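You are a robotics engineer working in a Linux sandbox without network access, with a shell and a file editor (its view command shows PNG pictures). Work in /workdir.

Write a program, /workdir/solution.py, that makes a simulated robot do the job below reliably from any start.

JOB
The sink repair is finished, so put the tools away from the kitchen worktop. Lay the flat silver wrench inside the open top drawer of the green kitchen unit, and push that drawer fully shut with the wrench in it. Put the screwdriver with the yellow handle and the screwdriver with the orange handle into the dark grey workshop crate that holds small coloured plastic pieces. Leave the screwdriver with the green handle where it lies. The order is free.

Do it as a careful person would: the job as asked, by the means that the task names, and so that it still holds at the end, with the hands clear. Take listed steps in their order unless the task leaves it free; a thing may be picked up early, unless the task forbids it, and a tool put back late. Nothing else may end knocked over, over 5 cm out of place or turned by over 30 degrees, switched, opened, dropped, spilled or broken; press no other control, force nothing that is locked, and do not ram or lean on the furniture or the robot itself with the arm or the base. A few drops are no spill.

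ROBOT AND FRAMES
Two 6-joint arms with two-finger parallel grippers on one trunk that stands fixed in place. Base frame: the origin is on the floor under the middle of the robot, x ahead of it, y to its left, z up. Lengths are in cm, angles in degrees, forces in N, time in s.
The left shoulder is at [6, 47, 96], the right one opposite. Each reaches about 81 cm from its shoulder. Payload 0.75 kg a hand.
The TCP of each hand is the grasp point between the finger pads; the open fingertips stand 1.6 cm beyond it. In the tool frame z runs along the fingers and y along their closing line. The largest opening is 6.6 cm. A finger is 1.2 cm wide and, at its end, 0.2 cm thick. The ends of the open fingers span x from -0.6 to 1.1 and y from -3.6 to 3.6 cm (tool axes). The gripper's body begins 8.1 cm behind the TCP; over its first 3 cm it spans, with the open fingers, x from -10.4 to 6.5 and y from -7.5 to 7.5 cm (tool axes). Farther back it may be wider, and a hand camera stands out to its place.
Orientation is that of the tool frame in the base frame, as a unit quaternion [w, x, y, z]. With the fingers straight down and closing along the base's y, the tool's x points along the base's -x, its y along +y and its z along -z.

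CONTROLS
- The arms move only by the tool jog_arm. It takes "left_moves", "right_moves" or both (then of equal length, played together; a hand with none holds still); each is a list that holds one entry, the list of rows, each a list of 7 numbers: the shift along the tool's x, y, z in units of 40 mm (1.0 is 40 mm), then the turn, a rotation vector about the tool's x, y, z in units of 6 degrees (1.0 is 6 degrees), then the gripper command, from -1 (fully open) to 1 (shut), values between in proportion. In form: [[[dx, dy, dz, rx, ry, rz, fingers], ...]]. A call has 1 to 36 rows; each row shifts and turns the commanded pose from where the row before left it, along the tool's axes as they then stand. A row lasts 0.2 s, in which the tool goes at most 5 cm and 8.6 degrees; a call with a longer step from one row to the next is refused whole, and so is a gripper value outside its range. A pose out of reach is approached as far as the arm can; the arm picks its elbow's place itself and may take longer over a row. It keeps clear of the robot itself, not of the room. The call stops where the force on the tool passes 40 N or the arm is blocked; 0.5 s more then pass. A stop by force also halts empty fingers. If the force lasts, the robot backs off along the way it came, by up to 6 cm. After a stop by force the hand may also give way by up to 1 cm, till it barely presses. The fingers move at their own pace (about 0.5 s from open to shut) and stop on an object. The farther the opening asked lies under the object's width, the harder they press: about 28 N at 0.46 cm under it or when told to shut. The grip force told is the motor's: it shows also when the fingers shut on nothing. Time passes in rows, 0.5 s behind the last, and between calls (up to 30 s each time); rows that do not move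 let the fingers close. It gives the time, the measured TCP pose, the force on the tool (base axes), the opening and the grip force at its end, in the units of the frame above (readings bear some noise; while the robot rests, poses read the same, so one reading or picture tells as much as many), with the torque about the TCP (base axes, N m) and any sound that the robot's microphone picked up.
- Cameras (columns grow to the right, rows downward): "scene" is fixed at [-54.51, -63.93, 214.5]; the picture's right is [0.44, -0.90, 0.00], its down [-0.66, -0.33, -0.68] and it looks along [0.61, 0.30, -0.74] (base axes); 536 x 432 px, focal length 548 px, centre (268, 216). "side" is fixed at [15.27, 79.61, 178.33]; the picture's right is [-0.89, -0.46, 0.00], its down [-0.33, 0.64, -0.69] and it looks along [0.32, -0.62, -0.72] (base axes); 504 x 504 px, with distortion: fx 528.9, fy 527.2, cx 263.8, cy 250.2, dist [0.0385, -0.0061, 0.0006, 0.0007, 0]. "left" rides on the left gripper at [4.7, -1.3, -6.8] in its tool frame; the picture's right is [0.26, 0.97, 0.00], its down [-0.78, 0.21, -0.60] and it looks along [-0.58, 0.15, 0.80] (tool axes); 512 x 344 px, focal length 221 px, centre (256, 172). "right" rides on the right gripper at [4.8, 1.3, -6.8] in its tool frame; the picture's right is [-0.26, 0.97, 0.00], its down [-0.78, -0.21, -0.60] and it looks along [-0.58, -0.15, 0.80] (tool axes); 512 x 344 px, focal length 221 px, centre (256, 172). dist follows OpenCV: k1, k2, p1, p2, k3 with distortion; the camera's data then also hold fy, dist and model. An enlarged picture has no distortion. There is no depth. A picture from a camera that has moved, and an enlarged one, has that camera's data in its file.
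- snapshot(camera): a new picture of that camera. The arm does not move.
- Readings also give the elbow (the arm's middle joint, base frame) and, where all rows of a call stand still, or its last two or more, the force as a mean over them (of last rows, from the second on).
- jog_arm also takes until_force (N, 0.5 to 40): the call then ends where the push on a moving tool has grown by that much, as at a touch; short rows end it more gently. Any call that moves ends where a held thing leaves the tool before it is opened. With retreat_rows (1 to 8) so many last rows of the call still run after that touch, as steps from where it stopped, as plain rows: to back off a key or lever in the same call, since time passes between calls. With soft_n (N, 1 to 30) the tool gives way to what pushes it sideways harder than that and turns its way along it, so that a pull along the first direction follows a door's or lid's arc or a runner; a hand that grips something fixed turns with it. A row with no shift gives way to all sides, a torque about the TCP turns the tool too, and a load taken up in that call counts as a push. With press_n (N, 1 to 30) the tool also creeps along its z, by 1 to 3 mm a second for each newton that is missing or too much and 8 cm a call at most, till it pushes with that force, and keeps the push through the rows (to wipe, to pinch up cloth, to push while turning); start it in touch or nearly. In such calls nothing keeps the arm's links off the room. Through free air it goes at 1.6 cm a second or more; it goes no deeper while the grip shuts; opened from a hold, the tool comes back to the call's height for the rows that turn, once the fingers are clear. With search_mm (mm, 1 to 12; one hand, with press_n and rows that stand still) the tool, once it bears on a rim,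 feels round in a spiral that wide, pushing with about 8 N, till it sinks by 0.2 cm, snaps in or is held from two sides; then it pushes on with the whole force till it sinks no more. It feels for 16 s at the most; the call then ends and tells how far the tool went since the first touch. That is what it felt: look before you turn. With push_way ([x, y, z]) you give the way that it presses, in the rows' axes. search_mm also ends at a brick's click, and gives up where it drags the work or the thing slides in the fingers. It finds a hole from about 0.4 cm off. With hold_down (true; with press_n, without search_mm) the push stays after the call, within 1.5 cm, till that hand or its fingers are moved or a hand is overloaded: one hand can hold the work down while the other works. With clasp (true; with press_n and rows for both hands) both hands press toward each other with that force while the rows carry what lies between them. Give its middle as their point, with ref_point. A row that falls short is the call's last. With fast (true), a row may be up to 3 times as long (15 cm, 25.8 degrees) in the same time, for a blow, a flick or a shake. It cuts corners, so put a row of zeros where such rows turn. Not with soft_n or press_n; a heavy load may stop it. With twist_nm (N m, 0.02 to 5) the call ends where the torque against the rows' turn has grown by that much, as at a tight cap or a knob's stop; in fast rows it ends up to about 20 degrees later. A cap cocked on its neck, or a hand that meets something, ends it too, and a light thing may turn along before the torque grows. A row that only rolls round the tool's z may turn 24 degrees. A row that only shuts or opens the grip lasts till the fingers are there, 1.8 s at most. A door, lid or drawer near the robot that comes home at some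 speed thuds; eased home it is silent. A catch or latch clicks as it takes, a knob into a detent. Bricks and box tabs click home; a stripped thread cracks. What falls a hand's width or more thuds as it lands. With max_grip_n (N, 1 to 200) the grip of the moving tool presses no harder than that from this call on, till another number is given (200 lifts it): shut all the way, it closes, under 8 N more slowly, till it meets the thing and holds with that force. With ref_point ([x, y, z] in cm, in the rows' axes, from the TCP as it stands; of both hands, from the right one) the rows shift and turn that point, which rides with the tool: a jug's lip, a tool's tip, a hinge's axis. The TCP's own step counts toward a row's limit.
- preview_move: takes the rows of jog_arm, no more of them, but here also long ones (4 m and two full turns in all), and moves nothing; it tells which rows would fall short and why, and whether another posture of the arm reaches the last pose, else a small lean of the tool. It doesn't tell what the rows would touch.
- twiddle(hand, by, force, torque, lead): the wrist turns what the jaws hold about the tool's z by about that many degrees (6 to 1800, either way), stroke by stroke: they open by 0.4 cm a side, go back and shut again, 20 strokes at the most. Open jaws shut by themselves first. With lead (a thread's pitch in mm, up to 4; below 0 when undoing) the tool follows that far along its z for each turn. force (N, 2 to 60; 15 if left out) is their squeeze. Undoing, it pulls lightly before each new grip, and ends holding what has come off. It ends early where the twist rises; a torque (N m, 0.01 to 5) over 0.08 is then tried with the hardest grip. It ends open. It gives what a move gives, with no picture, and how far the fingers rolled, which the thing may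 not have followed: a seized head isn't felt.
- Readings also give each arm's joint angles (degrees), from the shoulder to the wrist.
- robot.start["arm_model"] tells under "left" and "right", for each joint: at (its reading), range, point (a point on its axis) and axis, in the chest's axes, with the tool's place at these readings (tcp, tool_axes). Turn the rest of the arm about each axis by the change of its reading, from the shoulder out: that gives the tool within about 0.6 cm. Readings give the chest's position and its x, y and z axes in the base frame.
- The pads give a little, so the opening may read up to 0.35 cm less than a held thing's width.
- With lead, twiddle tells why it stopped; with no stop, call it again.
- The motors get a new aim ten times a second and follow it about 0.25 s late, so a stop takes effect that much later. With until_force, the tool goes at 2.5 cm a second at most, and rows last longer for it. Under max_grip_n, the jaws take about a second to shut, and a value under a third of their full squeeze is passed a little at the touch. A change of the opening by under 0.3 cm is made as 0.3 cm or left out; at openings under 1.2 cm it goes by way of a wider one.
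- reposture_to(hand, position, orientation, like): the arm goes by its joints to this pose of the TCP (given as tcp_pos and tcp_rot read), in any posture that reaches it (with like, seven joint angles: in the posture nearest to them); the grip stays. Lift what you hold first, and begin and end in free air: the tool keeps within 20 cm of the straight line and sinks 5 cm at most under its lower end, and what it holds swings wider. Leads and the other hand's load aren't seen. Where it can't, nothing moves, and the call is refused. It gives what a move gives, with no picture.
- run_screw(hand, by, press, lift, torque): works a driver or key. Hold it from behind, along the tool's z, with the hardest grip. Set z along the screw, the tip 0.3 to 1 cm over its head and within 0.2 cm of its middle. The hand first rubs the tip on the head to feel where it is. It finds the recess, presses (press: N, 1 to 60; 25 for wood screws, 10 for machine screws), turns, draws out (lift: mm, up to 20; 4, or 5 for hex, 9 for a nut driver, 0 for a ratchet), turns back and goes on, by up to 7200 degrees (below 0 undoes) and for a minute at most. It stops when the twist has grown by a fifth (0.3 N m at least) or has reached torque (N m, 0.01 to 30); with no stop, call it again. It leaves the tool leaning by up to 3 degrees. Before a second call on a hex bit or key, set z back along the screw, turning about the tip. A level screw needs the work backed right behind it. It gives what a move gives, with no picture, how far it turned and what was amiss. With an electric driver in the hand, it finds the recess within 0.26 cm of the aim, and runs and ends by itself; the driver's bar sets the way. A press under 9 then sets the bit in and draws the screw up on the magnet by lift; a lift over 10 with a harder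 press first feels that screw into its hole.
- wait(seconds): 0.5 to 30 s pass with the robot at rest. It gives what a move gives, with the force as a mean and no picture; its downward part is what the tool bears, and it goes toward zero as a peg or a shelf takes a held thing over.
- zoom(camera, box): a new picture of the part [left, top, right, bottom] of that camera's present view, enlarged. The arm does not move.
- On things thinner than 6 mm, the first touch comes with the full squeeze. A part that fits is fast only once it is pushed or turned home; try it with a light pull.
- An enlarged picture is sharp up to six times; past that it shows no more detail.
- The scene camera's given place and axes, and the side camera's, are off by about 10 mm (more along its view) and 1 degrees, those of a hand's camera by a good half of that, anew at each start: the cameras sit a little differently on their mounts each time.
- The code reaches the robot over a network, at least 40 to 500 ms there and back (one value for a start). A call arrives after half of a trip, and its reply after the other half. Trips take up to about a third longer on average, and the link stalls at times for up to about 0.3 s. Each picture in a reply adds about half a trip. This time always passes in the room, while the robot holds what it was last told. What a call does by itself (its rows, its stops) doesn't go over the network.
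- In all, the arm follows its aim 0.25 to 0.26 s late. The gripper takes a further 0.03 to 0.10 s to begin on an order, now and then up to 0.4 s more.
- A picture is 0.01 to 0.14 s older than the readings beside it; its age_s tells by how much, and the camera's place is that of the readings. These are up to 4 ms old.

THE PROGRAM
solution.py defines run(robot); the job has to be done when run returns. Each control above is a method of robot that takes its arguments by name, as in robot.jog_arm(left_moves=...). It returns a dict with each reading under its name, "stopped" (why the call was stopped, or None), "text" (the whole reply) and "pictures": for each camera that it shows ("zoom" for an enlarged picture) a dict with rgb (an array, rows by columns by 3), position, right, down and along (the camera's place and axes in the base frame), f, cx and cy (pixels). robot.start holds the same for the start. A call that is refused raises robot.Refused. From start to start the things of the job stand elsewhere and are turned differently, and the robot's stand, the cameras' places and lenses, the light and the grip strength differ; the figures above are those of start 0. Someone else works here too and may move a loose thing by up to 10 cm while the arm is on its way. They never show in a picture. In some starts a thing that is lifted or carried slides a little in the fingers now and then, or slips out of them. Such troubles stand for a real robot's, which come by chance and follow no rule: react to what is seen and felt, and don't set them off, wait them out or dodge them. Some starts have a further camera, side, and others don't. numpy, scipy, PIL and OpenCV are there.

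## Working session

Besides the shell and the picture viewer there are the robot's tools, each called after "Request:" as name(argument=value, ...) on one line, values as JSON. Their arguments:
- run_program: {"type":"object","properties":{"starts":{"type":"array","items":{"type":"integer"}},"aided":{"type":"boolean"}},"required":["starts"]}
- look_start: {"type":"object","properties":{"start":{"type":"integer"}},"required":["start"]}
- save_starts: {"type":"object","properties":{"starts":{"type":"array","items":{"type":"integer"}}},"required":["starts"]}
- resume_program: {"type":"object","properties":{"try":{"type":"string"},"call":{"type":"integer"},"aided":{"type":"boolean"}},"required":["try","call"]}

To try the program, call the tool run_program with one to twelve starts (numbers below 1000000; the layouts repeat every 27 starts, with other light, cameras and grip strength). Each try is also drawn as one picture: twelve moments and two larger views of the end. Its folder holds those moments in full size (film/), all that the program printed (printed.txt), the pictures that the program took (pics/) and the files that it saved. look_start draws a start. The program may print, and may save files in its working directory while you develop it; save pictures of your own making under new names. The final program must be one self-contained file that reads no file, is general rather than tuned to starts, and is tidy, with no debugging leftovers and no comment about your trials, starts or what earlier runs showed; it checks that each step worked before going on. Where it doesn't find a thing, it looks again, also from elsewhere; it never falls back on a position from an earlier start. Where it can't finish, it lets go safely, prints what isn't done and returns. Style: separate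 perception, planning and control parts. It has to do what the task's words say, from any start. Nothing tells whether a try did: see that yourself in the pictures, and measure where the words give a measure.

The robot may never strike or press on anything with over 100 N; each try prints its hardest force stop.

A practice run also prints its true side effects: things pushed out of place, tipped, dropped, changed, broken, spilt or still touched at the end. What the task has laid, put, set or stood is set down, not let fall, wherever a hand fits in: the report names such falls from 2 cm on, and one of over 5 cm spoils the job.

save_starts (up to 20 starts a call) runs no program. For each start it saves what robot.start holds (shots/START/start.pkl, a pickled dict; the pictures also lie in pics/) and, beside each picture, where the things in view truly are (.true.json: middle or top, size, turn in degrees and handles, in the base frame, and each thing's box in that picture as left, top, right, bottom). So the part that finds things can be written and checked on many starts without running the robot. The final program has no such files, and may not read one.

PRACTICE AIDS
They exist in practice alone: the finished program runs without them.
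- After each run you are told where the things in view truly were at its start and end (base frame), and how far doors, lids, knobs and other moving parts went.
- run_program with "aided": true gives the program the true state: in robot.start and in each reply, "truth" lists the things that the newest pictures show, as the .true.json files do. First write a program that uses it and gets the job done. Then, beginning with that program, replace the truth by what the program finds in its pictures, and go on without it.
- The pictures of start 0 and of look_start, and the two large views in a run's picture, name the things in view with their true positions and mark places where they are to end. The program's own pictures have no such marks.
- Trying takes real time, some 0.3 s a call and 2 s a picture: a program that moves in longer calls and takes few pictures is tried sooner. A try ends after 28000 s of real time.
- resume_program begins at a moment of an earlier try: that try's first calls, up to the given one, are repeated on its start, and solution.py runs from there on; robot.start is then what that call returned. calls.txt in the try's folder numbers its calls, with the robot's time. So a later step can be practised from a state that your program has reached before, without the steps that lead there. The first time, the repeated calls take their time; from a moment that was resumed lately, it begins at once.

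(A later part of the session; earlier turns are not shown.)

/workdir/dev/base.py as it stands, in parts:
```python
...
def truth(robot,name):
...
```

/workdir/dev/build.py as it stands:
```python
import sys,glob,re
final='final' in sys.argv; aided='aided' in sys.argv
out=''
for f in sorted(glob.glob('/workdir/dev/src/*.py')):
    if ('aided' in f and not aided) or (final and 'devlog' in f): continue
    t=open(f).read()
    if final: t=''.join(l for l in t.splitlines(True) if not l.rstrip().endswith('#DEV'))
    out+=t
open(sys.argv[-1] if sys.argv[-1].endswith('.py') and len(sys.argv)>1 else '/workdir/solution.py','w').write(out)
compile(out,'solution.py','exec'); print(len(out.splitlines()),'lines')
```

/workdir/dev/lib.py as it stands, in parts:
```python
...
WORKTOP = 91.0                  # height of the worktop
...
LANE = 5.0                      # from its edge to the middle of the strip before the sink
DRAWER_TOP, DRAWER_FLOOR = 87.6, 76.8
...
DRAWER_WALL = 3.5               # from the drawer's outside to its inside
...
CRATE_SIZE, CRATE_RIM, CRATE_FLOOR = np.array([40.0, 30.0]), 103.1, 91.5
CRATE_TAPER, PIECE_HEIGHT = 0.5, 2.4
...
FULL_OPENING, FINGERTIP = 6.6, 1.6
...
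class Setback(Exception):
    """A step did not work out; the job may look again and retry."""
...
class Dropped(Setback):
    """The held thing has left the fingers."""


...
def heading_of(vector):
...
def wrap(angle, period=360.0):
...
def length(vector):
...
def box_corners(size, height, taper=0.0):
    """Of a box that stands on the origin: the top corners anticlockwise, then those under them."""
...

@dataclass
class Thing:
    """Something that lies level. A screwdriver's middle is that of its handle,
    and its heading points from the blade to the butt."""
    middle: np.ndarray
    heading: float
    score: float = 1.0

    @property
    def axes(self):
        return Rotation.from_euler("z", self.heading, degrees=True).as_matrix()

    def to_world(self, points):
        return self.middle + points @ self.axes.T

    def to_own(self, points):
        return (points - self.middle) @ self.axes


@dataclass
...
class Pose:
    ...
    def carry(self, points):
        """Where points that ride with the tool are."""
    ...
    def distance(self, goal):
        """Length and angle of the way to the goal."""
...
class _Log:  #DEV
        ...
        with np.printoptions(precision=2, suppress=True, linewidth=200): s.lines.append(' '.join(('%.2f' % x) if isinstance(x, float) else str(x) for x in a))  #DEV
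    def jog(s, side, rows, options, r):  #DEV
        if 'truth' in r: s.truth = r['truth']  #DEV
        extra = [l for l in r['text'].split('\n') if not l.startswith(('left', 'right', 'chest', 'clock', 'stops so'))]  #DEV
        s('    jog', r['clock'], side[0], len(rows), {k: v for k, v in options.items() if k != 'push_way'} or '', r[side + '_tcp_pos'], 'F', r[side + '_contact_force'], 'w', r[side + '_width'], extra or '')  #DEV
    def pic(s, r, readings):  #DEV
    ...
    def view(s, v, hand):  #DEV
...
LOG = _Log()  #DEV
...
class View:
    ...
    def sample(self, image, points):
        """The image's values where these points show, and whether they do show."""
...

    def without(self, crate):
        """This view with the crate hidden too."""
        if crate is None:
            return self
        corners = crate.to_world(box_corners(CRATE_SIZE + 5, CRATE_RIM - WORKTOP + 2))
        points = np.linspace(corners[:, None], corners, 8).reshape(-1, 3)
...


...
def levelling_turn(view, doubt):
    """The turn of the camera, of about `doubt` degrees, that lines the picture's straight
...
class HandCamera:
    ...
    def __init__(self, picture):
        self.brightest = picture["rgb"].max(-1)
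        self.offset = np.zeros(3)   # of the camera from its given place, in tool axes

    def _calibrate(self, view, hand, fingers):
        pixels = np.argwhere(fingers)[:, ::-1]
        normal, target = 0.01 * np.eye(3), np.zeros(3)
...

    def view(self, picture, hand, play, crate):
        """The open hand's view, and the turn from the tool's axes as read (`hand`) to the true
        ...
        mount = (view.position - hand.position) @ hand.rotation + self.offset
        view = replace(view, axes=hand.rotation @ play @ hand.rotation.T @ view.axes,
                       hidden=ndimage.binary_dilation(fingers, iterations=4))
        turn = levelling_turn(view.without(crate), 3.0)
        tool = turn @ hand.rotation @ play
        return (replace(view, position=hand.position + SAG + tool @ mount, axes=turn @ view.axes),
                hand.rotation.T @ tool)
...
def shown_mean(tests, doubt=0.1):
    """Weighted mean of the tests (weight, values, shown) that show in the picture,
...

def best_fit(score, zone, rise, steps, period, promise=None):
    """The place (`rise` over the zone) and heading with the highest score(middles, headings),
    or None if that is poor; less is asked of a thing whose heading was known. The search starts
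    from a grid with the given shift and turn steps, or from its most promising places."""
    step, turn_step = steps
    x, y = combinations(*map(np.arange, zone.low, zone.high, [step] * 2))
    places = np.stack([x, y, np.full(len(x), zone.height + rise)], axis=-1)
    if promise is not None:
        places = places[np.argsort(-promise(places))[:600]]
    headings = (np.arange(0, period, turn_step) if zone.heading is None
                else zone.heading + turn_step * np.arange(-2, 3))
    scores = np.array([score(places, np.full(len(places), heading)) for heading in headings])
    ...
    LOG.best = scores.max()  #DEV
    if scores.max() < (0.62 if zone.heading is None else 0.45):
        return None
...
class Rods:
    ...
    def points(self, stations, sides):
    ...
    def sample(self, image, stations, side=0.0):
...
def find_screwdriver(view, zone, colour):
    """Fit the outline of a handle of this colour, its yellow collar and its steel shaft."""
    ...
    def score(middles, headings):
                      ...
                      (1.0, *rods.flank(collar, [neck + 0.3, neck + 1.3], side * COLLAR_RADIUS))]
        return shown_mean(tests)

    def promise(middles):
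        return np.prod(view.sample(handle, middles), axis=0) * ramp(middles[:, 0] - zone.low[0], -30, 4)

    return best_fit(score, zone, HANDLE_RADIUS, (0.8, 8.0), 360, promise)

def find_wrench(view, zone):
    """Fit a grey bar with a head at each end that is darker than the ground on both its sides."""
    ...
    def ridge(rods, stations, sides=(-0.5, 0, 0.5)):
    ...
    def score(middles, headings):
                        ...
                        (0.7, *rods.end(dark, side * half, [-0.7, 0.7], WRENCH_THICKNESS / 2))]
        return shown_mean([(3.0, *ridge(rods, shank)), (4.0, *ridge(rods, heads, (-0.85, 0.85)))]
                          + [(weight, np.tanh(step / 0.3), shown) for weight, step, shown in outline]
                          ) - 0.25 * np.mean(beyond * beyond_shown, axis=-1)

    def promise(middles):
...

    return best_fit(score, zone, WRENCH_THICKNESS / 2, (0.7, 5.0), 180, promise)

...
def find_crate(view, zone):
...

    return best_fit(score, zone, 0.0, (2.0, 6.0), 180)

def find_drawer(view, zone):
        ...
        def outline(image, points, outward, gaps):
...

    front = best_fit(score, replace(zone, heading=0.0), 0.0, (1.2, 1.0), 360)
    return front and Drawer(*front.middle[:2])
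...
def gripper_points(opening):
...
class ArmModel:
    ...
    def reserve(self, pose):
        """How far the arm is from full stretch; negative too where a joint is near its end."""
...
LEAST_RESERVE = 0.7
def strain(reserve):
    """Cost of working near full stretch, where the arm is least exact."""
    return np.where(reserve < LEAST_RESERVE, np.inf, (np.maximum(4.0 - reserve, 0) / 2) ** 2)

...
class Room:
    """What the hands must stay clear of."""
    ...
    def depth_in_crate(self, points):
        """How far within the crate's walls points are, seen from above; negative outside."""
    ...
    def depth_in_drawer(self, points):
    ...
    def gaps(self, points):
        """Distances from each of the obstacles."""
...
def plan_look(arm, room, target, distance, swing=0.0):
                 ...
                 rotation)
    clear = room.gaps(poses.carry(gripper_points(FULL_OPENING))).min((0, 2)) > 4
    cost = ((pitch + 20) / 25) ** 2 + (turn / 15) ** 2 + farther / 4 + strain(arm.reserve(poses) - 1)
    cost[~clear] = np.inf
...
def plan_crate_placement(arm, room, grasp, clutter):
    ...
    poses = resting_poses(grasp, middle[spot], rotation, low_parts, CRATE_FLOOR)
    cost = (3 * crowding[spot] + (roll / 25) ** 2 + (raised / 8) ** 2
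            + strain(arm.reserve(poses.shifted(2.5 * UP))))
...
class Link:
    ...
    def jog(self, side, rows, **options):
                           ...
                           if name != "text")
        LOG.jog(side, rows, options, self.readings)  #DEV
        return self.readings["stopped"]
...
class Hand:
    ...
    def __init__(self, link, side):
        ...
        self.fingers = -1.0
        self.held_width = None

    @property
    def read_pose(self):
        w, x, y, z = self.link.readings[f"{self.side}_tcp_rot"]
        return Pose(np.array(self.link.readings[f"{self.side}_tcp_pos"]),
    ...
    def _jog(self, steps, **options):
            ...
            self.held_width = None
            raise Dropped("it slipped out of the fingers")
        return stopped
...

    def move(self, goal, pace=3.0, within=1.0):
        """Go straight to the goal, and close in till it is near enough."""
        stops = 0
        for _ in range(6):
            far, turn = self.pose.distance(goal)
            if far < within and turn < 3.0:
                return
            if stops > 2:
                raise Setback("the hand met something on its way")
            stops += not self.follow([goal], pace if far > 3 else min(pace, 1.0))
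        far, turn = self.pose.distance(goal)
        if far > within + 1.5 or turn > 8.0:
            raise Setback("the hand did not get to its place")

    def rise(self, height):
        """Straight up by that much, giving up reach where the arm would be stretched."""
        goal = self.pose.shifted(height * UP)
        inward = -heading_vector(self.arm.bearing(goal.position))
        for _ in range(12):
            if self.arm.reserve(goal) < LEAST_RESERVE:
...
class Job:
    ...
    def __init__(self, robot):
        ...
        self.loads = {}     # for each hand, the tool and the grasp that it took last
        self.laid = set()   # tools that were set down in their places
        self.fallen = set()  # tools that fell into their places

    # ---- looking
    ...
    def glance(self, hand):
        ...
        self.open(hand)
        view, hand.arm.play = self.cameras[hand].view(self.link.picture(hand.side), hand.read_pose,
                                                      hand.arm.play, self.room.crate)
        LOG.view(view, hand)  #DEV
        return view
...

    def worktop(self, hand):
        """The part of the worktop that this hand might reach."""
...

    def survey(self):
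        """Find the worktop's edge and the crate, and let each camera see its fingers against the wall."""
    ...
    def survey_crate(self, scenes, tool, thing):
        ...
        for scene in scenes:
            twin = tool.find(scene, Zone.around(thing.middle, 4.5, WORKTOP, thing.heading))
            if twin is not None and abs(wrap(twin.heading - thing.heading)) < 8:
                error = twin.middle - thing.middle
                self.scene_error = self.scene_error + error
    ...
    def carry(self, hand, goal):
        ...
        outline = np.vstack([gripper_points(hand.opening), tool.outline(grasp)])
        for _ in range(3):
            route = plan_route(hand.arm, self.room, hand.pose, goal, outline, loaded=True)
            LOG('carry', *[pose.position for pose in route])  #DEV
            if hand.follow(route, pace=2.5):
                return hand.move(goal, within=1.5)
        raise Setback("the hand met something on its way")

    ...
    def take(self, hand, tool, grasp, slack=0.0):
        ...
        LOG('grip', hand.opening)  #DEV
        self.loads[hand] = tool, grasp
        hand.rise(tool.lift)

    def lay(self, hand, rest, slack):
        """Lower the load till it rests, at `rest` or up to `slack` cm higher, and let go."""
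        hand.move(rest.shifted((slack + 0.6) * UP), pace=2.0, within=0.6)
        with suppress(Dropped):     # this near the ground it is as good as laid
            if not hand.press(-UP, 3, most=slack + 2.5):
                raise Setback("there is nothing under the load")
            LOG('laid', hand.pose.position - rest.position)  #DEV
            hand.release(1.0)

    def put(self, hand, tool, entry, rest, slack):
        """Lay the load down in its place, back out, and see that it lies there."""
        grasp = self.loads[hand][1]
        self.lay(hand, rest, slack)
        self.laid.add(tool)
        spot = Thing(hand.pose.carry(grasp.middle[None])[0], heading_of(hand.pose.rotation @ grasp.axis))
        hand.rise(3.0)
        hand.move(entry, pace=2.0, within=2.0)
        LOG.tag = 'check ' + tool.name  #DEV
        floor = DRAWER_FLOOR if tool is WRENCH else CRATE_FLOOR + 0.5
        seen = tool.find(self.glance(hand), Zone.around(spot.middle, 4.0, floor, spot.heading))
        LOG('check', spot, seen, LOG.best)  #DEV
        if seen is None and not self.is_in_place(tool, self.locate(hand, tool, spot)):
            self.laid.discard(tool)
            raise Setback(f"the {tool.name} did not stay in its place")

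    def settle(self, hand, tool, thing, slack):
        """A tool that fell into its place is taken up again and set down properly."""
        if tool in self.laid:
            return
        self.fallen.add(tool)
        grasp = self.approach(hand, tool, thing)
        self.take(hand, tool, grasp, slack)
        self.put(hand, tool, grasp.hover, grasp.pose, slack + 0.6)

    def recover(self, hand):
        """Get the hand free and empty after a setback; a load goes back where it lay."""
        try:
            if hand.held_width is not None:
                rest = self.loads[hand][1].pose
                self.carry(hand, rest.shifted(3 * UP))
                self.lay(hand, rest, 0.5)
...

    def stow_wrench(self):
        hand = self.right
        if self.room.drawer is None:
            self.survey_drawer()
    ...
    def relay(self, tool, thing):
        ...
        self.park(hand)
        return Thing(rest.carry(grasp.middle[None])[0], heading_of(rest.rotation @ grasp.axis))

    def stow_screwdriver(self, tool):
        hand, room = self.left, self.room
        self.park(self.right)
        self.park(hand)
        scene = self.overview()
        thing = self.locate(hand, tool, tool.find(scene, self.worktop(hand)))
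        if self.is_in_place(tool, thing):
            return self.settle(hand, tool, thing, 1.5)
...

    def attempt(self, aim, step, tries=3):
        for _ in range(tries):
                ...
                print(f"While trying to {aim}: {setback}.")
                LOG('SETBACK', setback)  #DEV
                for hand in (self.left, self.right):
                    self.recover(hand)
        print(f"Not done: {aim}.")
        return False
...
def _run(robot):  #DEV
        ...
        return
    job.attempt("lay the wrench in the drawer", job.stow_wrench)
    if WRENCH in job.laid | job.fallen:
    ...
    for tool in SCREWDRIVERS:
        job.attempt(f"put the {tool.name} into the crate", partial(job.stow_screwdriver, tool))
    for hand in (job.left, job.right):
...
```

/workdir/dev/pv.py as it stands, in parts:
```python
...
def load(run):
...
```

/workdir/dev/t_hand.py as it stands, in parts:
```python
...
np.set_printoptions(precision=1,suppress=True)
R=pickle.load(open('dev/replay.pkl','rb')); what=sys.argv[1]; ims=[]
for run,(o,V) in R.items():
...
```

```bash
cd /workdir; python3 - <<'E'
p='dev/src/00_head.py'; t=open(p).read()
old=t[t.index('@dataclass\nclass Zone'):t.index('@dataclass\nclass Pose')]
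new='''@dataclass
class Zone:
    """A level rectangle in which to look for a thing, and about which heading it has if known."""
    low: np.ndarray     # least x and y
    high: np.ndarray
    height: float
    heading: float = None
    admits: object = None   # points -> whether they count, where not all of the rectangle does

    @classmethod
    def around(cls, point, reach, height, heading=None, admits=None):
        return cls(point[:2] - reach, point[:2] + reach, height, heading, admits)

    def holds(self, points):
        inside = ((points[..., :2] >= self.low) & (points[..., :2] <= self.high)).all(-1)
        return inside if self.admits is None else inside & self.admits(points)


'''
t=t.replace(old,new); open(p,'w').write(t)
p='dev/src/12_finders.py'; t=open(p).read()
t=t.replace('''zone.height + rise)], axis=-1)
    if promise''','''zone.height + rise)], axis=-1)
    places = places[zone.holds(places)]
    if not len(places):
        return None
    if promise''')
open(p,'w').write(t)
E
python3 dev/build.py dev/lib.py; cat > dev/t_fp.py <<'E'
import sys,pickle,time,numpy as np,cv2
sys.path.insert(0,'/workdir/dev'); import truth, lib as S, pv
np.set_printoptions(precision=0,suppress=True)
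R=pickle.load(open('dev/replay.pkl','rb'))
import inspect; exec(inspect.getsource(S.best_fit).replace('(0.62 if zone.heading is None else 0.45)','0'),S.__dict__)
for run,(o,V) in R.items():
    out=run; e=o['edge']; n=0
    for i,(tag,s,v,tr,play) in V.items():
        if s!='right' or tag.split()[0] not in('shut','locate','drawer'): continue
        n+=1
        if n>6: break
        f=S.find_wrench(v,S.Zone(np.array([e-1,-110]),np.array([e+33,30]),91.,None,lambda p:(S.length(p[...,:2]-[6,-47])<80)&((S.length(p[...,:2]-o['wrench'].middle[:2])>13)|(tag=='shut'))))
        out+=' | %d%s %.0f,%.0f %.2f'%(i,tag[0],f.middle[0]-e,f.middle[1],f.score)
        if tag=='drawer' or 'wrench' in tag:
            d=o['drawer']; f=S.find_wrench(v,S.Zone(np.array([d.front+3.5,d.middle-27]),np.array([e+5,d.middle+27]),76.8)); out+=' D%.2f'%f.score
    print(out)
E
python3 dev/t_fp.py
```

```text
1638 lines
7/0 | 4d 7,-79 0.57 D0.29 | 6l 7,-58 0.52 D0.06 | 9d 7,-80 0.65 D0.89 | 19l 6,-6 0.37
8/1 | 4d 17,-85 0.52 D0.64 | 6l 28,-65 0.56 D0.58 | 9d 6,-85 0.61 D0.89 | 11l 6,-66 0.67 D0.38 | 12l 16,-6 0.38 D0.00 | 13l 13,-19 0.39 D0.00
8/2 | 4d 17,-80 0.55 D0.40 | 6l 7,-92 0.53 D0.49 | 9d 6,-78 0.55 D0.38 | 11l 7,-90 0.52 D0.47 | 24l 4,-7 0.43
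8/4 | 4d 7,-74 0.66 D0.68 | 6l 10,-68 0.48 D0.70 | 10d 8,-74 0.45 D0.88 | 11s 18,-95 0.57 | 24l 25,-7 0.37 | 34l 13,-1 0.56
8/7 | 4d 24,-84 0.72 D0.63 | 6l 19,-7 0.55 D0.00 | 10d 7,-79 0.56 D0.92 | 11s 28,-81 0.68 | 22l 20,-14 0.51 | 34l 27,-81 0.65
8/21 | 4d 17,-80 0.60 D0.53 | 6l 21,-8 0.51 D0.00 | 9l 21,-9 0.55 D0.00 | 12l 18,-7 0.53 D0.00 | 15l 18,-7 0.54 D0.00 | 18l 18,-7 0.55 D0.00
8/23 | 4d 27,-71 0.73 D0.40 | 6l 8,2 0.50 D0.00 | 10d 6,-53 0.76 D0.92 | 11s 6,-52 0.71
```

```bash
cd /workdir; cat > /tmp/d.py <<'E'
import sys,pickle,time,numpy as np,cv2
sys.path.insert(0,'/workdir/dev'); import truth, lib as S, pv, t_show as T
R=pickle.load(open('dev/replay.pkl','rb')); ims=[]
for run,i,x,y,h in(('8/23',10,6,-53,91),('8/23',4,27,-71,91),('8/7',4,24,-84,91),('8/1',11,6,-66,91),('8/4',4,7,-74,91),('8/4',6,-12,-88,76.8)):
    o,V=R[run]; v=V[i][2]; f=S.find_wrench(v,S.Zone.around(np.array([o['edge']+x,y]),3 if h>80 else 22,h)); im=v.rgb.copy(); print(f)
    if f: T.wrench(im,v,f)
    ims.append(im)
pv.montage(ims,3)
E
rm -f dev/g.png; python3 /tmp/d.py
```

```text
Thing(middle=array([ 60.90976587, -53.33210205,  91.3       ]), heading=np.float64(-54.10552465408), score=np.float64(0.7641557885819122))
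Thing(middle=array([ 83.63568879, -71.44830616,  91.3       ]), heading=np.float64(75.83373708066819), score=np.float64(0.7692958972559362))
Thing(middle=array([ 74.52228388, -84.01583597,  91.3       ]), heading=np.float64(-69.37628602368), score=np.float64(0.7250373895717835))
Thing(middle=array([ 60.63457404, -68.3577804 ,  91.3       ]), heading=np.float64(65.7199676416), score=np.float64(0.6731486787983015))
Thing(middle=array([ 56.84905271, -73.61582041,  91.3       ]), heading=np.float64(-84.02767080751107), score=np.float64(0.6596958716566175))
Thing(middle=array([ 42.60908272, -66.00256452,  77.1       ]), heading=np.float64(2.1064553924198464), score=np.float64(0.6768258011975542))
```

View /workdir/dev/g.png

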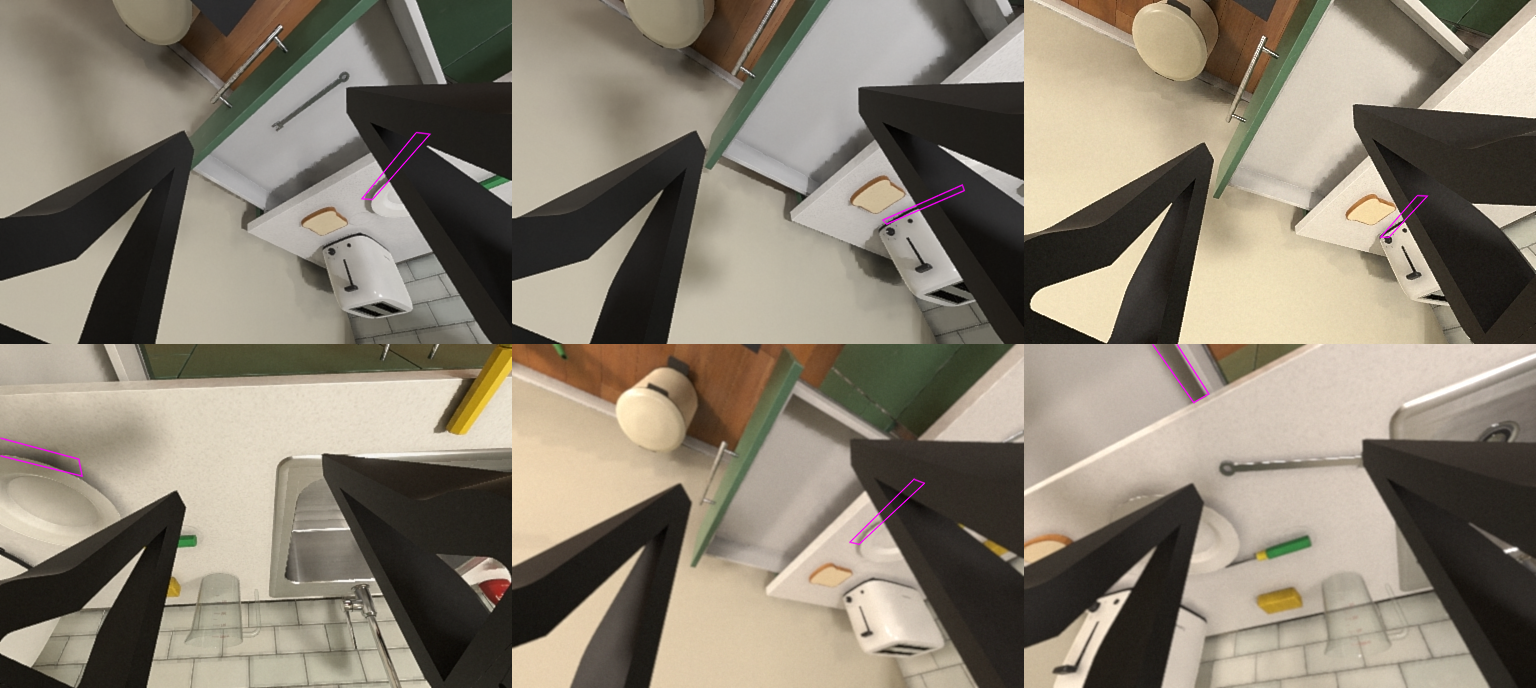

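```bash
cd /workdir; python3 - <<'E'
p='dev/src/00_head.py'; t=open(p).read()
t=t.replace('''    def holds(self, points):
        inside''','''    @property
    def doubt(self):
        """How much hidden parts count against a fit: little where the thing was seen before."""
        return 0.5 if self.heading is None else 0.1

    def holds(self, points):
        inside''')
open(p,'w').write(t)
p='dev/src/12_finders.py'; t=open(p).read()
t=t.replace("        return shown_mean(tests)\n\n    def promise(middles):\n        return np.prod(view.sample(handle","        return shown_mean(tests, zone.doubt)\n\n    def promise(middles):\n        return np.prod(view.sample(handle")
t=t.replace('''        return shown_mean([(3.0, *ridge(rods, shank)), (4.0, *ridge(rods, heads, (-0.85, 0.85)))]
                          + [(weight, np.tanh(step / 0.3), shown) for weight, step, shown in outline]
                          ) - 0.25 * np.mean(beyond * beyond_shown, axis=-1)
''','''        tests = [(weight, np.tanh(step / 0.3), shown) for weight, step, shown in outline]
        tests += [(3.0, *ridge(rods, shank)), (4.0, *ridge(rods, heads, (-0.85, 0.85)))]
        return shown_mean(tests, zone.doubt) - 0.25 * np.mean(beyond * beyond_shown, axis=-1)
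''')
open(p,'w').write(t)
E
python3 dev/build.py dev/lib.py; cat > dev/t_sd.py <<'E'
import sys,pickle,time,numpy as np,cv2,inspect
sys.path.insert(0,'/workdir/dev'); import truth, lib as S, pv
exec(inspect.getsource(S.best_fit).replace('(0.62 if zone.heading is None else 0.45)','-9'),S.__dict__)
for run,idx in(('9/27',(15,18,24,25,29,41,42,48,49,51,52,53,14,28,54)),('9/31',None)):
    P,V=pv.load(run); o=truth.parse(S,truth.things(int(run.split('/')[1])%27)); c=o['crate']; c.middle[2]=91; room=S.Room(o['edge'],c)
    for i in idx or [i for i,p in enumerate(P) if 'screw' in p[0] and 'hover' not in p[0] and 'right' not in p[1]]+[len(P)-1]:
        v=pv.view(P,V,i)
        if 'scene' in P[i][1]: v=S.replace(v,axes=S.levelling_turn(v,1.)@v.axes)
        out='%s:%d %s'%(run,i,list(P[i][1])[0][0])
        for col in('orange','yellow'):
            f=S.find_screwdriver(v.without(c),S.Zone(np.array([room.edge-1,-60]),np.array([room.edge+33,90]),91.),col); out+=' || %s out %.0f,%.0f %.2f in'%(col[0],*f.middle[:2],f.score)
            for h in(91.5,92.8,94.):
                f=S.find_screwdriver(v,S.Zone.around(c.middle,25,h,None,lambda p:room.depth_in_crate(p)>1),col); out+=' %.0f,%.0f,%.0f %.2f'%(*f.middle[:2],f.heading,f.score)
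        print(out)
E
(python3 dev/t_sd.py > /tmp/a.txt & (python3 dev/t_fp.py;python3 dev/t_hand.py wrench) > /tmp/b.txt; wait); cat /tmp/a.txt /tmp/b.txt
```

```text
1643 lines
9/27:15 l || o out 54,19 0.28 in 70,42,-114 0.41 69,42,-108 0.42 68,42,-102 0.49 || y out 56,22 0.20 in 81,40,111 0.42 79,35,-121 0.40 77,39,104 0.40
9/27:18 l || o out 54,82 0.20 in 70,42,63 0.44 69,42,70 0.47 68,41,72 0.45 || y out 54,82 0.20 in 81,40,-63 0.46 80,41,-53 0.40 78,41,-61 0.37
9/27:24 l || o out 55,40 0.20 in 80,34,-28 0.58 78,34,-30 0.60 76,34,-30 0.69 || y out 55,40 0.20 in 82,40,106 0.46 79,39,110 0.44 78,39,108 0.44
9/27:25 l || o out 58,-6 0.43 in 79,35,-31 0.63 77,35,-30 0.64 76,34,-30 0.63 || y out 58,-6 0.54 in 80,42,27 0.43 78,40,25 0.41 76,40,37 0.44
9/27:29 l || o out 55,-6 0.43 in 57,27,131 0.20 59,29,105 0.20 58,29,100 0.20 || y out 57,-6 0.79 in 57,27,131 0.20 59,29,105 0.20 58,29,100 0.20
9/27:41 l || o out 55,24 0.20 in 80,34,-29 0.59 78,34,-32 0.59 76,34,-31 0.67 || y out 55,24 0.20 in 81,40,-67 0.43 79,40,101 0.43 78,39,88 0.38
9/27:42 l || o out 55,28 0.20 in 79,36,-36 0.56 77,35,-29 0.66 76,34,-27 0.64 || y out 55,28 0.20 in 80,42,25 0.41 76,40,-147 0.45 77,40,26 0.43
9/27:48 l || o out 54,1 0.20 in 79,34,-27 0.54 77,34,-30 0.61 75,34,-28 0.66 || y out 54,1 0.20 in 81,40,111 0.41 79,39,111 0.42 78,39,107 0.42
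9/27:49 l || o out 56,28 0.20 in 79,35,-31 0.61 77,35,-29 0.65 76,34,-30 0.64 || y out 56,30 0.20 in 77,41,-147 0.41 79,41,24 0.38 76,40,38 0.42
9/27:51 l || o out 56,50 0.19 in 84,40,-46 0.32 85,39,-49 0.26 67,42,66 0.31 || y out 56,50 0.19 in 76,55,26 0.63 74,55,-154 0.65 73,54,-155 0.70
9/27:52 l || o out 56,47 0.18 in 78,36,-32 0.61 77,35,-30 0.70 75,34,-29 0.69 || y out 56,47 0.18 in 76,55,-158 0.62 74,54,-154 0.59 73,52,-158 0.54
9/27:53 l || o out 54,-60 0.00 in 79,32,-31 0.58 77,33,-32 0.66 76,35,-33 0.75 || y out 54,-60 0.00 in 76,55,26 0.69 74,55,-153 0.74 73,55,-153 0.74
9/27:14 s || o out 57,17 0.33 in 70,42,92 0.44 68,43,71 0.44 69,44,88 0.42 || y out 56,-5 0.65 in 81,39,90 0.48 80,40,87 0.47 80,41,90 0.47
9/27:28 s || o out 54,-4 0.29 in 76,32,-33 0.62 75,34,-33 0.62 75,35,-33 0.63 || y out 56,-4 0.62 in 81,39,87 0.47 80,41,89 0.48 79,42,91 0.49
9/27:54 s || o out 55,75 0.20 in 76,32,-33 0.63 75,33,-33 0.63 74,34,-33 0.64 || y out 55,75 0.20 in 74,54,23 0.53 73,54,24 0.57 73,56,26 0.55
9/31:13 l || o out 51,-0 0.78 in 67,37,106 0.20 66,36,104 0.20 65,36,96 0.20 || y out 49,-15 0.20 in 76,23,177 0.34 73,22,-178 0.33 71,22,-140 0.30
9/31:14 s || o out 52,-0 0.63 in 73,33,174 0.46 73,33,175 0.44 72,34,-7 0.44 || y out 52,-22 0.62 in 73,22,34 0.37 73,22,-140 0.38 72,23,15 0.40
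9/31:19 l || o out 49,-60 0.00 in 71,43,-168 0.20 69,43,176 0.20 68,41,-176 0.20 || y out 49,-60 0.00 in 71,43,-168 0.20 69,43,176 0.20 68,41,-176 0.20
9/31:20 l || o out 81,57 0.20 in 71,28,-20 0.63 69,29,-19 0.64 68,29,-19 0.69 || y out 49,-60 0.00 in 68,21,157 0.39 72,23,12 0.45 71,23,11 0.46
9/31:21 s || o out 50,-28 0.51 in 71,29,-18 0.71 70,29,-18 0.70 70,29,-18 0.69 || y out 52,-21 0.68 in 72,21,12 0.42 72,22,12 0.41 72,23,5 0.40
9/31:22 l || o out 52,-22 0.49 in 53,41,0 0.00 53,41,0 0.00 53,41,0 0.00 || y out 52,-22 0.82 in 53,41,0 0.00 53,41,0 0.00 53,41,0 0.00
9/31:26 l || o out 54,-2 0.40 in 73,28,127 0.34 71,27,125 0.35 69,26,129 0.39 || y out 55,-2 0.85 in 76,23,-151 0.37 74,22,-152 0.36 72,22,-177 0.36
9/31:27 s || o out 50,-28 0.51 in 71,29,-18 0.72 71,29,-18 0.71 70,29,-18 0.70 || y out 56,-2 0.87 in 73,22,36 0.39 73,22,35 0.40 73,23,35 0.40
9/31:32 l || o out 49,-60 0.00 in 69,45,-176 0.20 68,44,176 0.20 68,43,176 0.20 || y out 49,-60 0.00 in 69,45,-176 0.20 68,44,176 0.20 68,43,176 0.20
9/31:33 l || o out 81,55 0.20 in 73,29,-15 0.55 72,30,-14 0.65 71,30,-16 0.71 || y out 53,69 0.11 in 75,40,13 0.68 74,40,13 0.66 72,40,13 0.73
9/31:34 s || o out 50,-28 0.51 in 71,29,-18 0.71 70,29,-18 0.70 70,29,-18 0.69 || y out 50,62 0.15 in 73,38,11 0.73 73,39,11 0.74 72,39,11 0.74
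7/0 | 4d 7,-79 0.43 D0.29 | 6l 20,-52 0.38 D0.04 | 9d 6,-80 0.45 D0.89 | 19l 6,-6 0.37
8/1 | 4d 17,-85 0.43 D0.64 | 6l 27,-58 0.43 D0.49 | 9d 6,-87 0.33 D0.76 | 11l 7,-65 0.49 D0.30 | 12l 8,-11 0.36 D0.00 | 13l 25,-21 0.35 D0.00
8/2 | 4d 17,-80 0.47 D0.37 | 6l -1,-64 0.38 D0.49 | 9d 7,-77 0.37 D0.35 | 11l 18,-56 0.37 D0.46 | 24l 4,-7 0.43
8/4 | 4d 7,-77 0.48 D0.68 | 6l 28,-67 0.40 D0.45 | 10d 5,-105 0.25 D0.87 | 11s 18,-95 0.45 | 24l 25,-7 0.37 | 34l 17,0 0.43
8/7 | 4d 25,-86 0.53 D0.63 | 6l 28,-51 0.43 D0.00 | 10d 7,-79 0.40 D0.92 | 11s 28,-81 0.54 | 22l 7,-6 0.45 | 34l 18,-51 0.39
8/21 | 4d 17,-80 0.49 D0.53 | 6l 21,-50 0.34 D0.00 | 9l 12,-63 0.34 D0.00 | 12l 13,-64 0.38 D0.00 | 15l 14,-52 0.34 D0.00 | 18l 21,-50 0.33 D0.00
8/23 | 4d 27,-73 0.54 D0.31 | 6l 14,-43 0.35 D0.00 | 10d 8,-57 0.58 D0.92 | 11s 7,-54 0.53
7/0 | 6l  0.1 -0.0 -0 s0.78 | 7h  0.6  0.0  0 s0.71 | 8c -0.9 -0.4 -2 s0.80
8/1 | 6l  0.2 -0.1  0 s0.75 | 7h  0.9 -0.0  1 s0.89
8/2 | 6l  0.1  0.1 -1 s0.83 | 7h -0.4  0.3 -0 s0.80
8/4 | 6l -0.2  0.9 -1 s0.74 | 7h -0.1  0.2  1 s0.88 | 9c -0.3 -0.5 -1 s0.81
8/7 | 6l -0.5 -0.1  1 s0.84 | 7h -1.8 -0.1  1 s0.55 | 9c -0.1 -0.2 -0 s0.83
8/21 | 6l -0.4  0.2 -0 s0.74 | 7h -1.6 -0.5 -2 s0.78
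8/23 | 6l -0.4  0.3 -0 s0.85 | 7h -0.1 -0.0  0 s0.63 | 9c -0.1 -0.7 -0 s0.84
```

```bash
cd /workdir; python3 - <<'E'
def edit(p,*pairs):
    t=open(p).read()
    for a,b in pairs:
        assert t.count(a)==1,(p,a,t.count(a)); t=t.replace(a,b)
    open(p,'w').write(t)
def between(p,a,b):
    t=open(p).read(); i=t.index(a); return t[i:t.index(b,i)]
edit('dev/src/12_finders.py',
 ('def best_fit(score, zone, rise, steps, period, promise=None):','def best_fit(score, zone, rise, steps, period, least, promise=None):'),
 ('''    or None if that is poor; less is asked of a thing whose heading was known. The search starts
    from a grid''','''    or None if that is under `least`; less is asked of a thing whose heading was known. The search
    starts from a grid'''),
 ('(0.62 if zone.heading is None else 0.45)','(least if zone.heading is None else 0.45)'),
 ('(0.8, 8.0), 360, promise)','(0.8, 8.0), 360, 0.57, promise)'),
 ('(0.7, 5.0), 180, promise)','(0.7, 5.0), 180, 0.64, promise)'),
 ('(2.0, 6.0), 180)','(2.0, 6.0), 180, 0.62)'),
 ('(1.2, 1.0), 360)','(1.2, 1.0), 360, 0.45)'))
edit('dev/src/10_views.py',
 ('''in tool axes

    def _calibrate''','''in tool axes
        self.plays = []             # the turns found so far, as rotation vectors

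    def _calibrate'''),
 ('def view(self, picture, hand, play, crate):','def view(self, picture, hand, crate):'),
 ('''        view = replace(view, axes=hand.rotation @ play''','''        play = Rotation.from_rotvec(np.median(self.plays or [np.zeros(3)], axis=0)).as_matrix()
        view = replace(view, axes=hand.rotation @ play'''),
 ('''levelling_turn(view.without(crate), 3.0)
        tool = turn @ hand.rotation @ play
''','''levelling_turn(view.without(crate), 2.0 if self.plays else 3.0)
        tool = turn @ hand.rotation @ play
        self.plays.append(Rotation.from_matrix(hand.rotation.T @ tool).as_rotvec())
'''))
edit('dev/src/20_planning.py',
 ('''    """Cost of working near full stretch, where the arm is least exact."""
    return np.where(reserve < LEAST_RESERVE, np.inf, (np.maximum(4.0 - reserve, 0) / 2) ** 2)''',
  '''    """Cost of working near full stretch, where the arm is least exact and feels least."""
    return np.where(reserve < LEAST_RESERVE, np.inf, (np.maximum(4.2 - reserve, 0) / 1.5) ** 2)'''),
 ('''    clear = room.gaps(poses.carry(gripper_points(FULL_OPENING))).min((0, 2)) > 4
''','''    outline = poses.carry(gripper_points(FULL_OPENING))
    over_things = (outline[..., 0] < room.edge + LANE) | (outline[..., 2] > WORKTOP + 13)
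    clear = (room.gaps(outline).min((0, 2)) > 4) & over_things.all(-1)
'''),
 ('cost = (3 * crowding[spot]','cost = (2 * crowding[spot]'))
edit('dev/src/30_control.py',
 (between('dev/src/30_control.py','    def move(self','    def rise'),'''    def move(self, goal, pace=3.0, within=1.0):
        """Go straight to the goal, and close in till it is near enough. Near full stretch the
        joints' friction alone can read as a stop, so there the hand creeps on more often."""
        moves = stops = 0
        while moves < 5:
            far, turn = self.pose.distance(goal)
            if far < within and turn < 3.0:
                return
            if stops > (8 if self.arm.reserve(self.pose) < 3.5 else 1):
                raise Setback("the hand met something on its way")
            if self.follow([goal], pace if far > 3 and not stops else min(pace, 0.8)):
                moves += 1
            else:
                stops += 1
        far, turn = self.pose.distance(goal)
        if far > within + 1.5 or turn > 8.0:
            raise Setback("the hand did not get to its place")

'''),
 ("        self.held_width = None\n\n    @property\n    def read_pose","        self.held_width = None\n        link.hands = getattr(link, 'hands', {}) | {side: self}  #DEV\n\n    @property\n    def read_pose"),
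 ("LOG.jog(side, rows, options, self.readings)","LOG.jog(side, rows, options, self.readings, self.hands[side].arm.reserve(self.hands[side].pose))"))
edit('dev/src/01_devlog.py',("def jog(s, side, rows, options, r):","def jog(s, side, rows, options, r, res):"),("'w', r[side + '_width'],","'w', r[side + '_width'], 'res %.1f' % res,"))
p='dev/src/40_job.py'
edit(p,
 ('''        self.laid = set()   # tools that were set down in their places
        self.fallen = set()  # tools that fell into their places
''','''        self.last_held = {}  # for each tool that was lifted, where the fingers last had it
        self.laid = set()   # tools that were set down in their places
        self.fallen = set()  # tools that fell into their places
'''),
 ('''        view, hand.arm.play = self.cameras[hand].view(self.link.picture(hand.side), hand.read_pose,
                                                      hand.arm.play, self.room.crate)
''','''        picture = self.link.picture(hand.side)
        view, hand.arm.play = self.cameras[hand].view(picture, hand.read_pose, self.room.crate)
'''),
 (between(p,'    def worktop(self','    def survey(self'),'''    def worktop(self, *hands):
        """The part of the worktop that one of these hands might reach."""
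        shoulders = np.array([hand.arm.shoulder[:2] for hand in hands])
        return Zone(np.array([self.room.edge - 1, -110]), np.array([self.room.edge + 33, 110]), WORKTOP,
                    admits=lambda points: length(points[..., None, :2] - shoulders).min(-1) < 81)

    def home_of(self, tool):
        """The floor of the drawer or the crate."""
        room = self.room
        if tool is WRENCH:
            middle = np.array([room.edge - 25, room.drawer.middle])
            return Zone.around(middle, 30, DRAWER_FLOOR,
                               admits=lambda points: room.depth_in_drawer(points) > DRAWER_WALL + 1)
        return Zone.around(room.crate.middle, 25, CRATE_FLOOR + PIECE_HEIGHT / 2,
                           admits=lambda points: room.depth_in_crate(points) > 1)

    def spot(self, tool, view):
        """Where the view shows the tool: on the worktop or, once it has been lifted, in its home."""
        hands = [self.right] if tool is WRENCH else [self.left, self.right]
        things = [tool.find(view.without(self.room.crate, 0.5), self.worktop(*hands))]
        if tool in self.last_held:
            things.append(tool.find(view, self.home_of(tool)))
        return max(filter(None, things), key=lambda thing: thing.score, default=None)

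    def locate(self, hand, tool, guess=None):
        """Where the tool lies, as the hand's camera sees it from near by."""
        LOG.tag = 'locate ' + tool.name  #DEV
        room, y = self.room, hand.arm.shoulder[1]
        shares = (0.7, 1.1, 0.3, -0.1) if tool is WRENCH else (0.3, -0.1, 0.7, 1.1)
        spots = [np.array([room.edge + 8, share * y, WORKTOP]) for share in shares]
        if tool in self.last_held:
            spots.insert(0, np.array([*self.last_held[tool].middle[:2], WORKTOP]))
            spots.insert(1, np.array([room.edge - 10, room.drawer.middle + 8, DRAWER_FLOOR])
                         if tool is WRENCH else room.crate.middle)
        find = partial(self.spot, tool)
        guess = guess or find(self.overview())
        thing = self.search(hand, tool.name, find, guess and guess.middle, spots, 31.0)
        if guess is None or length(thing.middle - guess.middle) > 6:
            with suppress(OutOfReach):
                thing = find(self.look(hand, thing.middle)) or thing
        return thing

'''),
 ('''            twin = tool.find(scene, Zone.around(thing.middle, 4.5, WORKTOP, thing.heading))
            if twin is not None and abs(wrap(twin.heading - thing.heading)) < 8:
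''','''            twin = tool.find(scene.without(room.crate, 0.5), Zone.around(thing.middle, 3.2, WORKTOP))
            LOG('twin', twin, LOG.best)  #DEV
            if twin is not None and twin.score > 0.66 and abs(wrap(twin.heading - thing.heading)) < 8:
'''),
 ('''        for _ in range(3):
            route = plan_route(hand.arm, self.room, hand.pose, goal, outline, loaded=True)
            LOG('carry', *[pose.position for pose in route])  #DEV
            if hand.follow(route, pace=2.5):
                return hand.move(goal, within=1.5)
''','''        for pace in (2.5, 1.5, 1.0, 1.0, 1.0):
            route = plan_route(hand.arm, self.room, hand.pose, goal, outline, loaded=True)
            LOG('carry', *[pose.position for pose in route])  #DEV
            if hand.follow(route, pace):
                return hand.move(goal, within=1.5)
'''),
 ('''        self.loads[hand] = tool, grasp
        hand.rise(tool.lift)
''','''        self.loads[hand] = tool, grasp
        self.note_load(hand)
        hand.rise(tool.lift)

    def note_load(self, hand):
        """Remember where the hand has its load now, or has just lost it."""
        tool, grasp = self.loads[hand]
        self.last_held[tool] = Thing(hand.pose.carry(grasp.middle[None])[0],
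                                     heading_of(hand.pose.rotation @ grasp.axis))
'''),
 ('''            hand.release(1.0)

''','''            hand.release(1.0)
        self.note_load(hand)

'''),
 (between(p,'    def put(self','    def recover'),'''    def put(self, hand, tool, entry, rest, slack):
        """Lay the load down in its home and back out."""
        self.lay(hand, rest, slack)
        self.laid.add(tool)
        hand.rise(3.0)
        hand.move(entry, pace=1.5, within=2.0)

    def confirm(self, hand, tool):
        """See that the tool lies where it was laid, or at least in its home."""
        LOG.tag = 'check ' + tool.name  #DEV
        spot = self.last_held[tool]
        zone = Zone.around(spot.middle, 4.0, self.home_of(tool).height, spot.heading)
        seen = tool.find(self.look(hand, spot.middle), zone)
        LOG('check', spot, seen, LOG.best)  #DEV
        if seen is None and not self.is_in_place(tool, self.locate(hand, tool)):
            self.laid.discard(tool)
            raise Setback(f"the {tool.name} did not stay in its place")

    def settle(self, hand, tool, thing, slack):
        """A tool that fell into its home is taken up again and set down properly."""
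        self.fallen.add(tool)
        grasp = self.approach(hand, tool, thing)
        self.take(hand, tool, grasp, slack)
        self.put(hand, tool, grasp.hover, grasp.pose, slack + 0.6)

'''),
 ('''        try:
            if hand.held_width is not None:
                rest''','''        try:
            if hand.held_width is not None:
                rest'''),
 ("    def stow_wrench(self):\n        hand = self.right\n","    def fetch_wrench(self, hand):\n"),
 ("    def stow_screwdriver(self, tool):\n        hand, room = self.left, self.room\n","    def fetch_screwdriver(self, hand, tool):\n        room = self.room\n"),
 ("        thing = self.locate(hand, tool, tool.find(scene, self.worktop(hand)))\n","        thing = self.locate(hand, tool, self.spot(tool, scene))\n"),
 ("        return Thing(rest.carry(grasp.middle[None])[0], heading_of(rest.rotation @ grasp.axis))\n","        return self.last_held[tool]\n"),
 ('''    def attempt(self, aim, step, tries=3):''','''    def stow(self, tool):
        hand = self.right if tool is WRENCH else self.left
        if tool not in self.laid:
            self.fetch_wrench(hand) if tool is WRENCH else self.fetch_screwdriver(hand, tool)
        self.confirm(hand, tool)

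    def attempt(self, aim, step, tries=4):'''),
 ('''                LOG('SETBACK', setback)  #DEV
''','''                LOG('SETBACK', setback)  #DEV
                if isinstance(setback, Dropped):
                    self.note_load(setback.hand)
'''),
 ("job.stow_wrench)","partial(job.stow, WRENCH))"),("partial(job.stow_screwdriver, tool)","partial(job.stow, tool)"))
edit('dev/src/00_head.py',('''    """The held thing has left the fingers."""
''','''    """The held thing has left the fingers of this hand."""

    def __init__(self, hand):
        super().__init__("it slipped out of the fingers")
        self.hand = hand
'''))
edit('dev/src/30_control.py',('raise Dropped("it slipped out of the fingers")','raise Dropped(self)'))
edit('dev/src/10_views.py',('''    def without(self, crate):
        """This view with the crate hidden too."""''','''    def without(self, crate, margin):
        """This view with the crate, and a margin round it, hidden too."""'''),
 ("box_corners(CRATE_SIZE + 5, CRATE_RIM - WORKTOP + 2)","box_corners(CRATE_SIZE + 2 * margin, CRATE_RIM - WORKTOP + margin)"),
 ("view.without(crate), 2.0","view.without(crate, 2.5), 2.0"))
E
python3 dev/build.py dev/lib.py; python3 dev/build.py; sed -i 's/-21)/-14)/' dev/t_plan.py; (python3 dev/t_plan.py 0 2 3 14 > /tmp/a.txt & python3 dev/t_plan.py 16 19 21 22 > /tmp/b.txt; wait); cat /tmp/a.txt /tmp/b.txt
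```

```text
1689 lines
1689 lines
 0 W c0.8 p21 k0 r0 v3 h28 | c0.2 p39 k0 r0 C6 v1 h88 | c12.0 p42 k-12 r-18 R0 i4.0 y0 h-10 r35 v1 h6>c3.3 p42 k-4 r-6 C2 v1 h103
 2 W c1.0 p24 k0 r0 v0 h22 | c0.2 p42 k0 r0 C15 v1 h110 | None R3 i3.2 y0 h0 r35 v0 h17>c12.1 p42 k-8 r-17 C8 v1 h141
 3 W c8.1 p42 k10 r3 v3 h32 | c0.2 p42 k0 r0 C15 v1 h122 | None R3 i3.2 y-0 h0 r35 v0 h17>c12.0 p42 k-8 r-17 C7 v1 h117
14 W c18.1 p42 k25 r2 v3 h49 | c0.2 p42 k0 r0 C11 v1 h110 | c11.7 p42 k-12 r-18 R0 i4.0 y-0 h-10 r35 v1 h6>c3.2 p42 k-4 r-6 C5 v1 h119
{'route': (np.float64(0.1), 0.2), 'crate': (np.float64(2.6), 3.1), 'relay': (np.float64(3.1), 4.6)}
16 W c0.8 p18 k0 r0 v3 h23 | c0.2 p42 k0 r0 C23 v1 h111 | c11.8 p42 k-12 r-18 R0 i4.0 y0 h-10 r35 v1 h6>c3.2 p42 k-4 r-6 C15 v1 h132
19 W c4.0 p42 k5 r0 v1 h56 | c0.2 p42 k0 r0 C16 v1 h106 | c3.7 p42 k-8 r-8 C15 v1 h134
21 W c30.8 p42 k-35 r-6 v1 h76 | c0.2 p42 k0 r0 C4 v1 h93 | c11.8 p42 k-12 r-18 R0 i4.0 y0 h-10 r35 v1 h6>c3.2 p42 k-4 r-6 C2 v1 h112
22 W c9.3 p39 k15 r3 v3 h27 | c0.2 p42 k0 r0 C15 v1 h111 | c11.8 p42 k-12 r-18 R0 i4.0 y0 h-10 r35 v1 h6>c3.2 p42 k-4 r-6 C8 v1 h140
{'route': (np.float64(0.1), 0.2), 'crate': (np.float64(2.6), 3.0), 'relay': (np.float64(3.7), 3.8)}
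```

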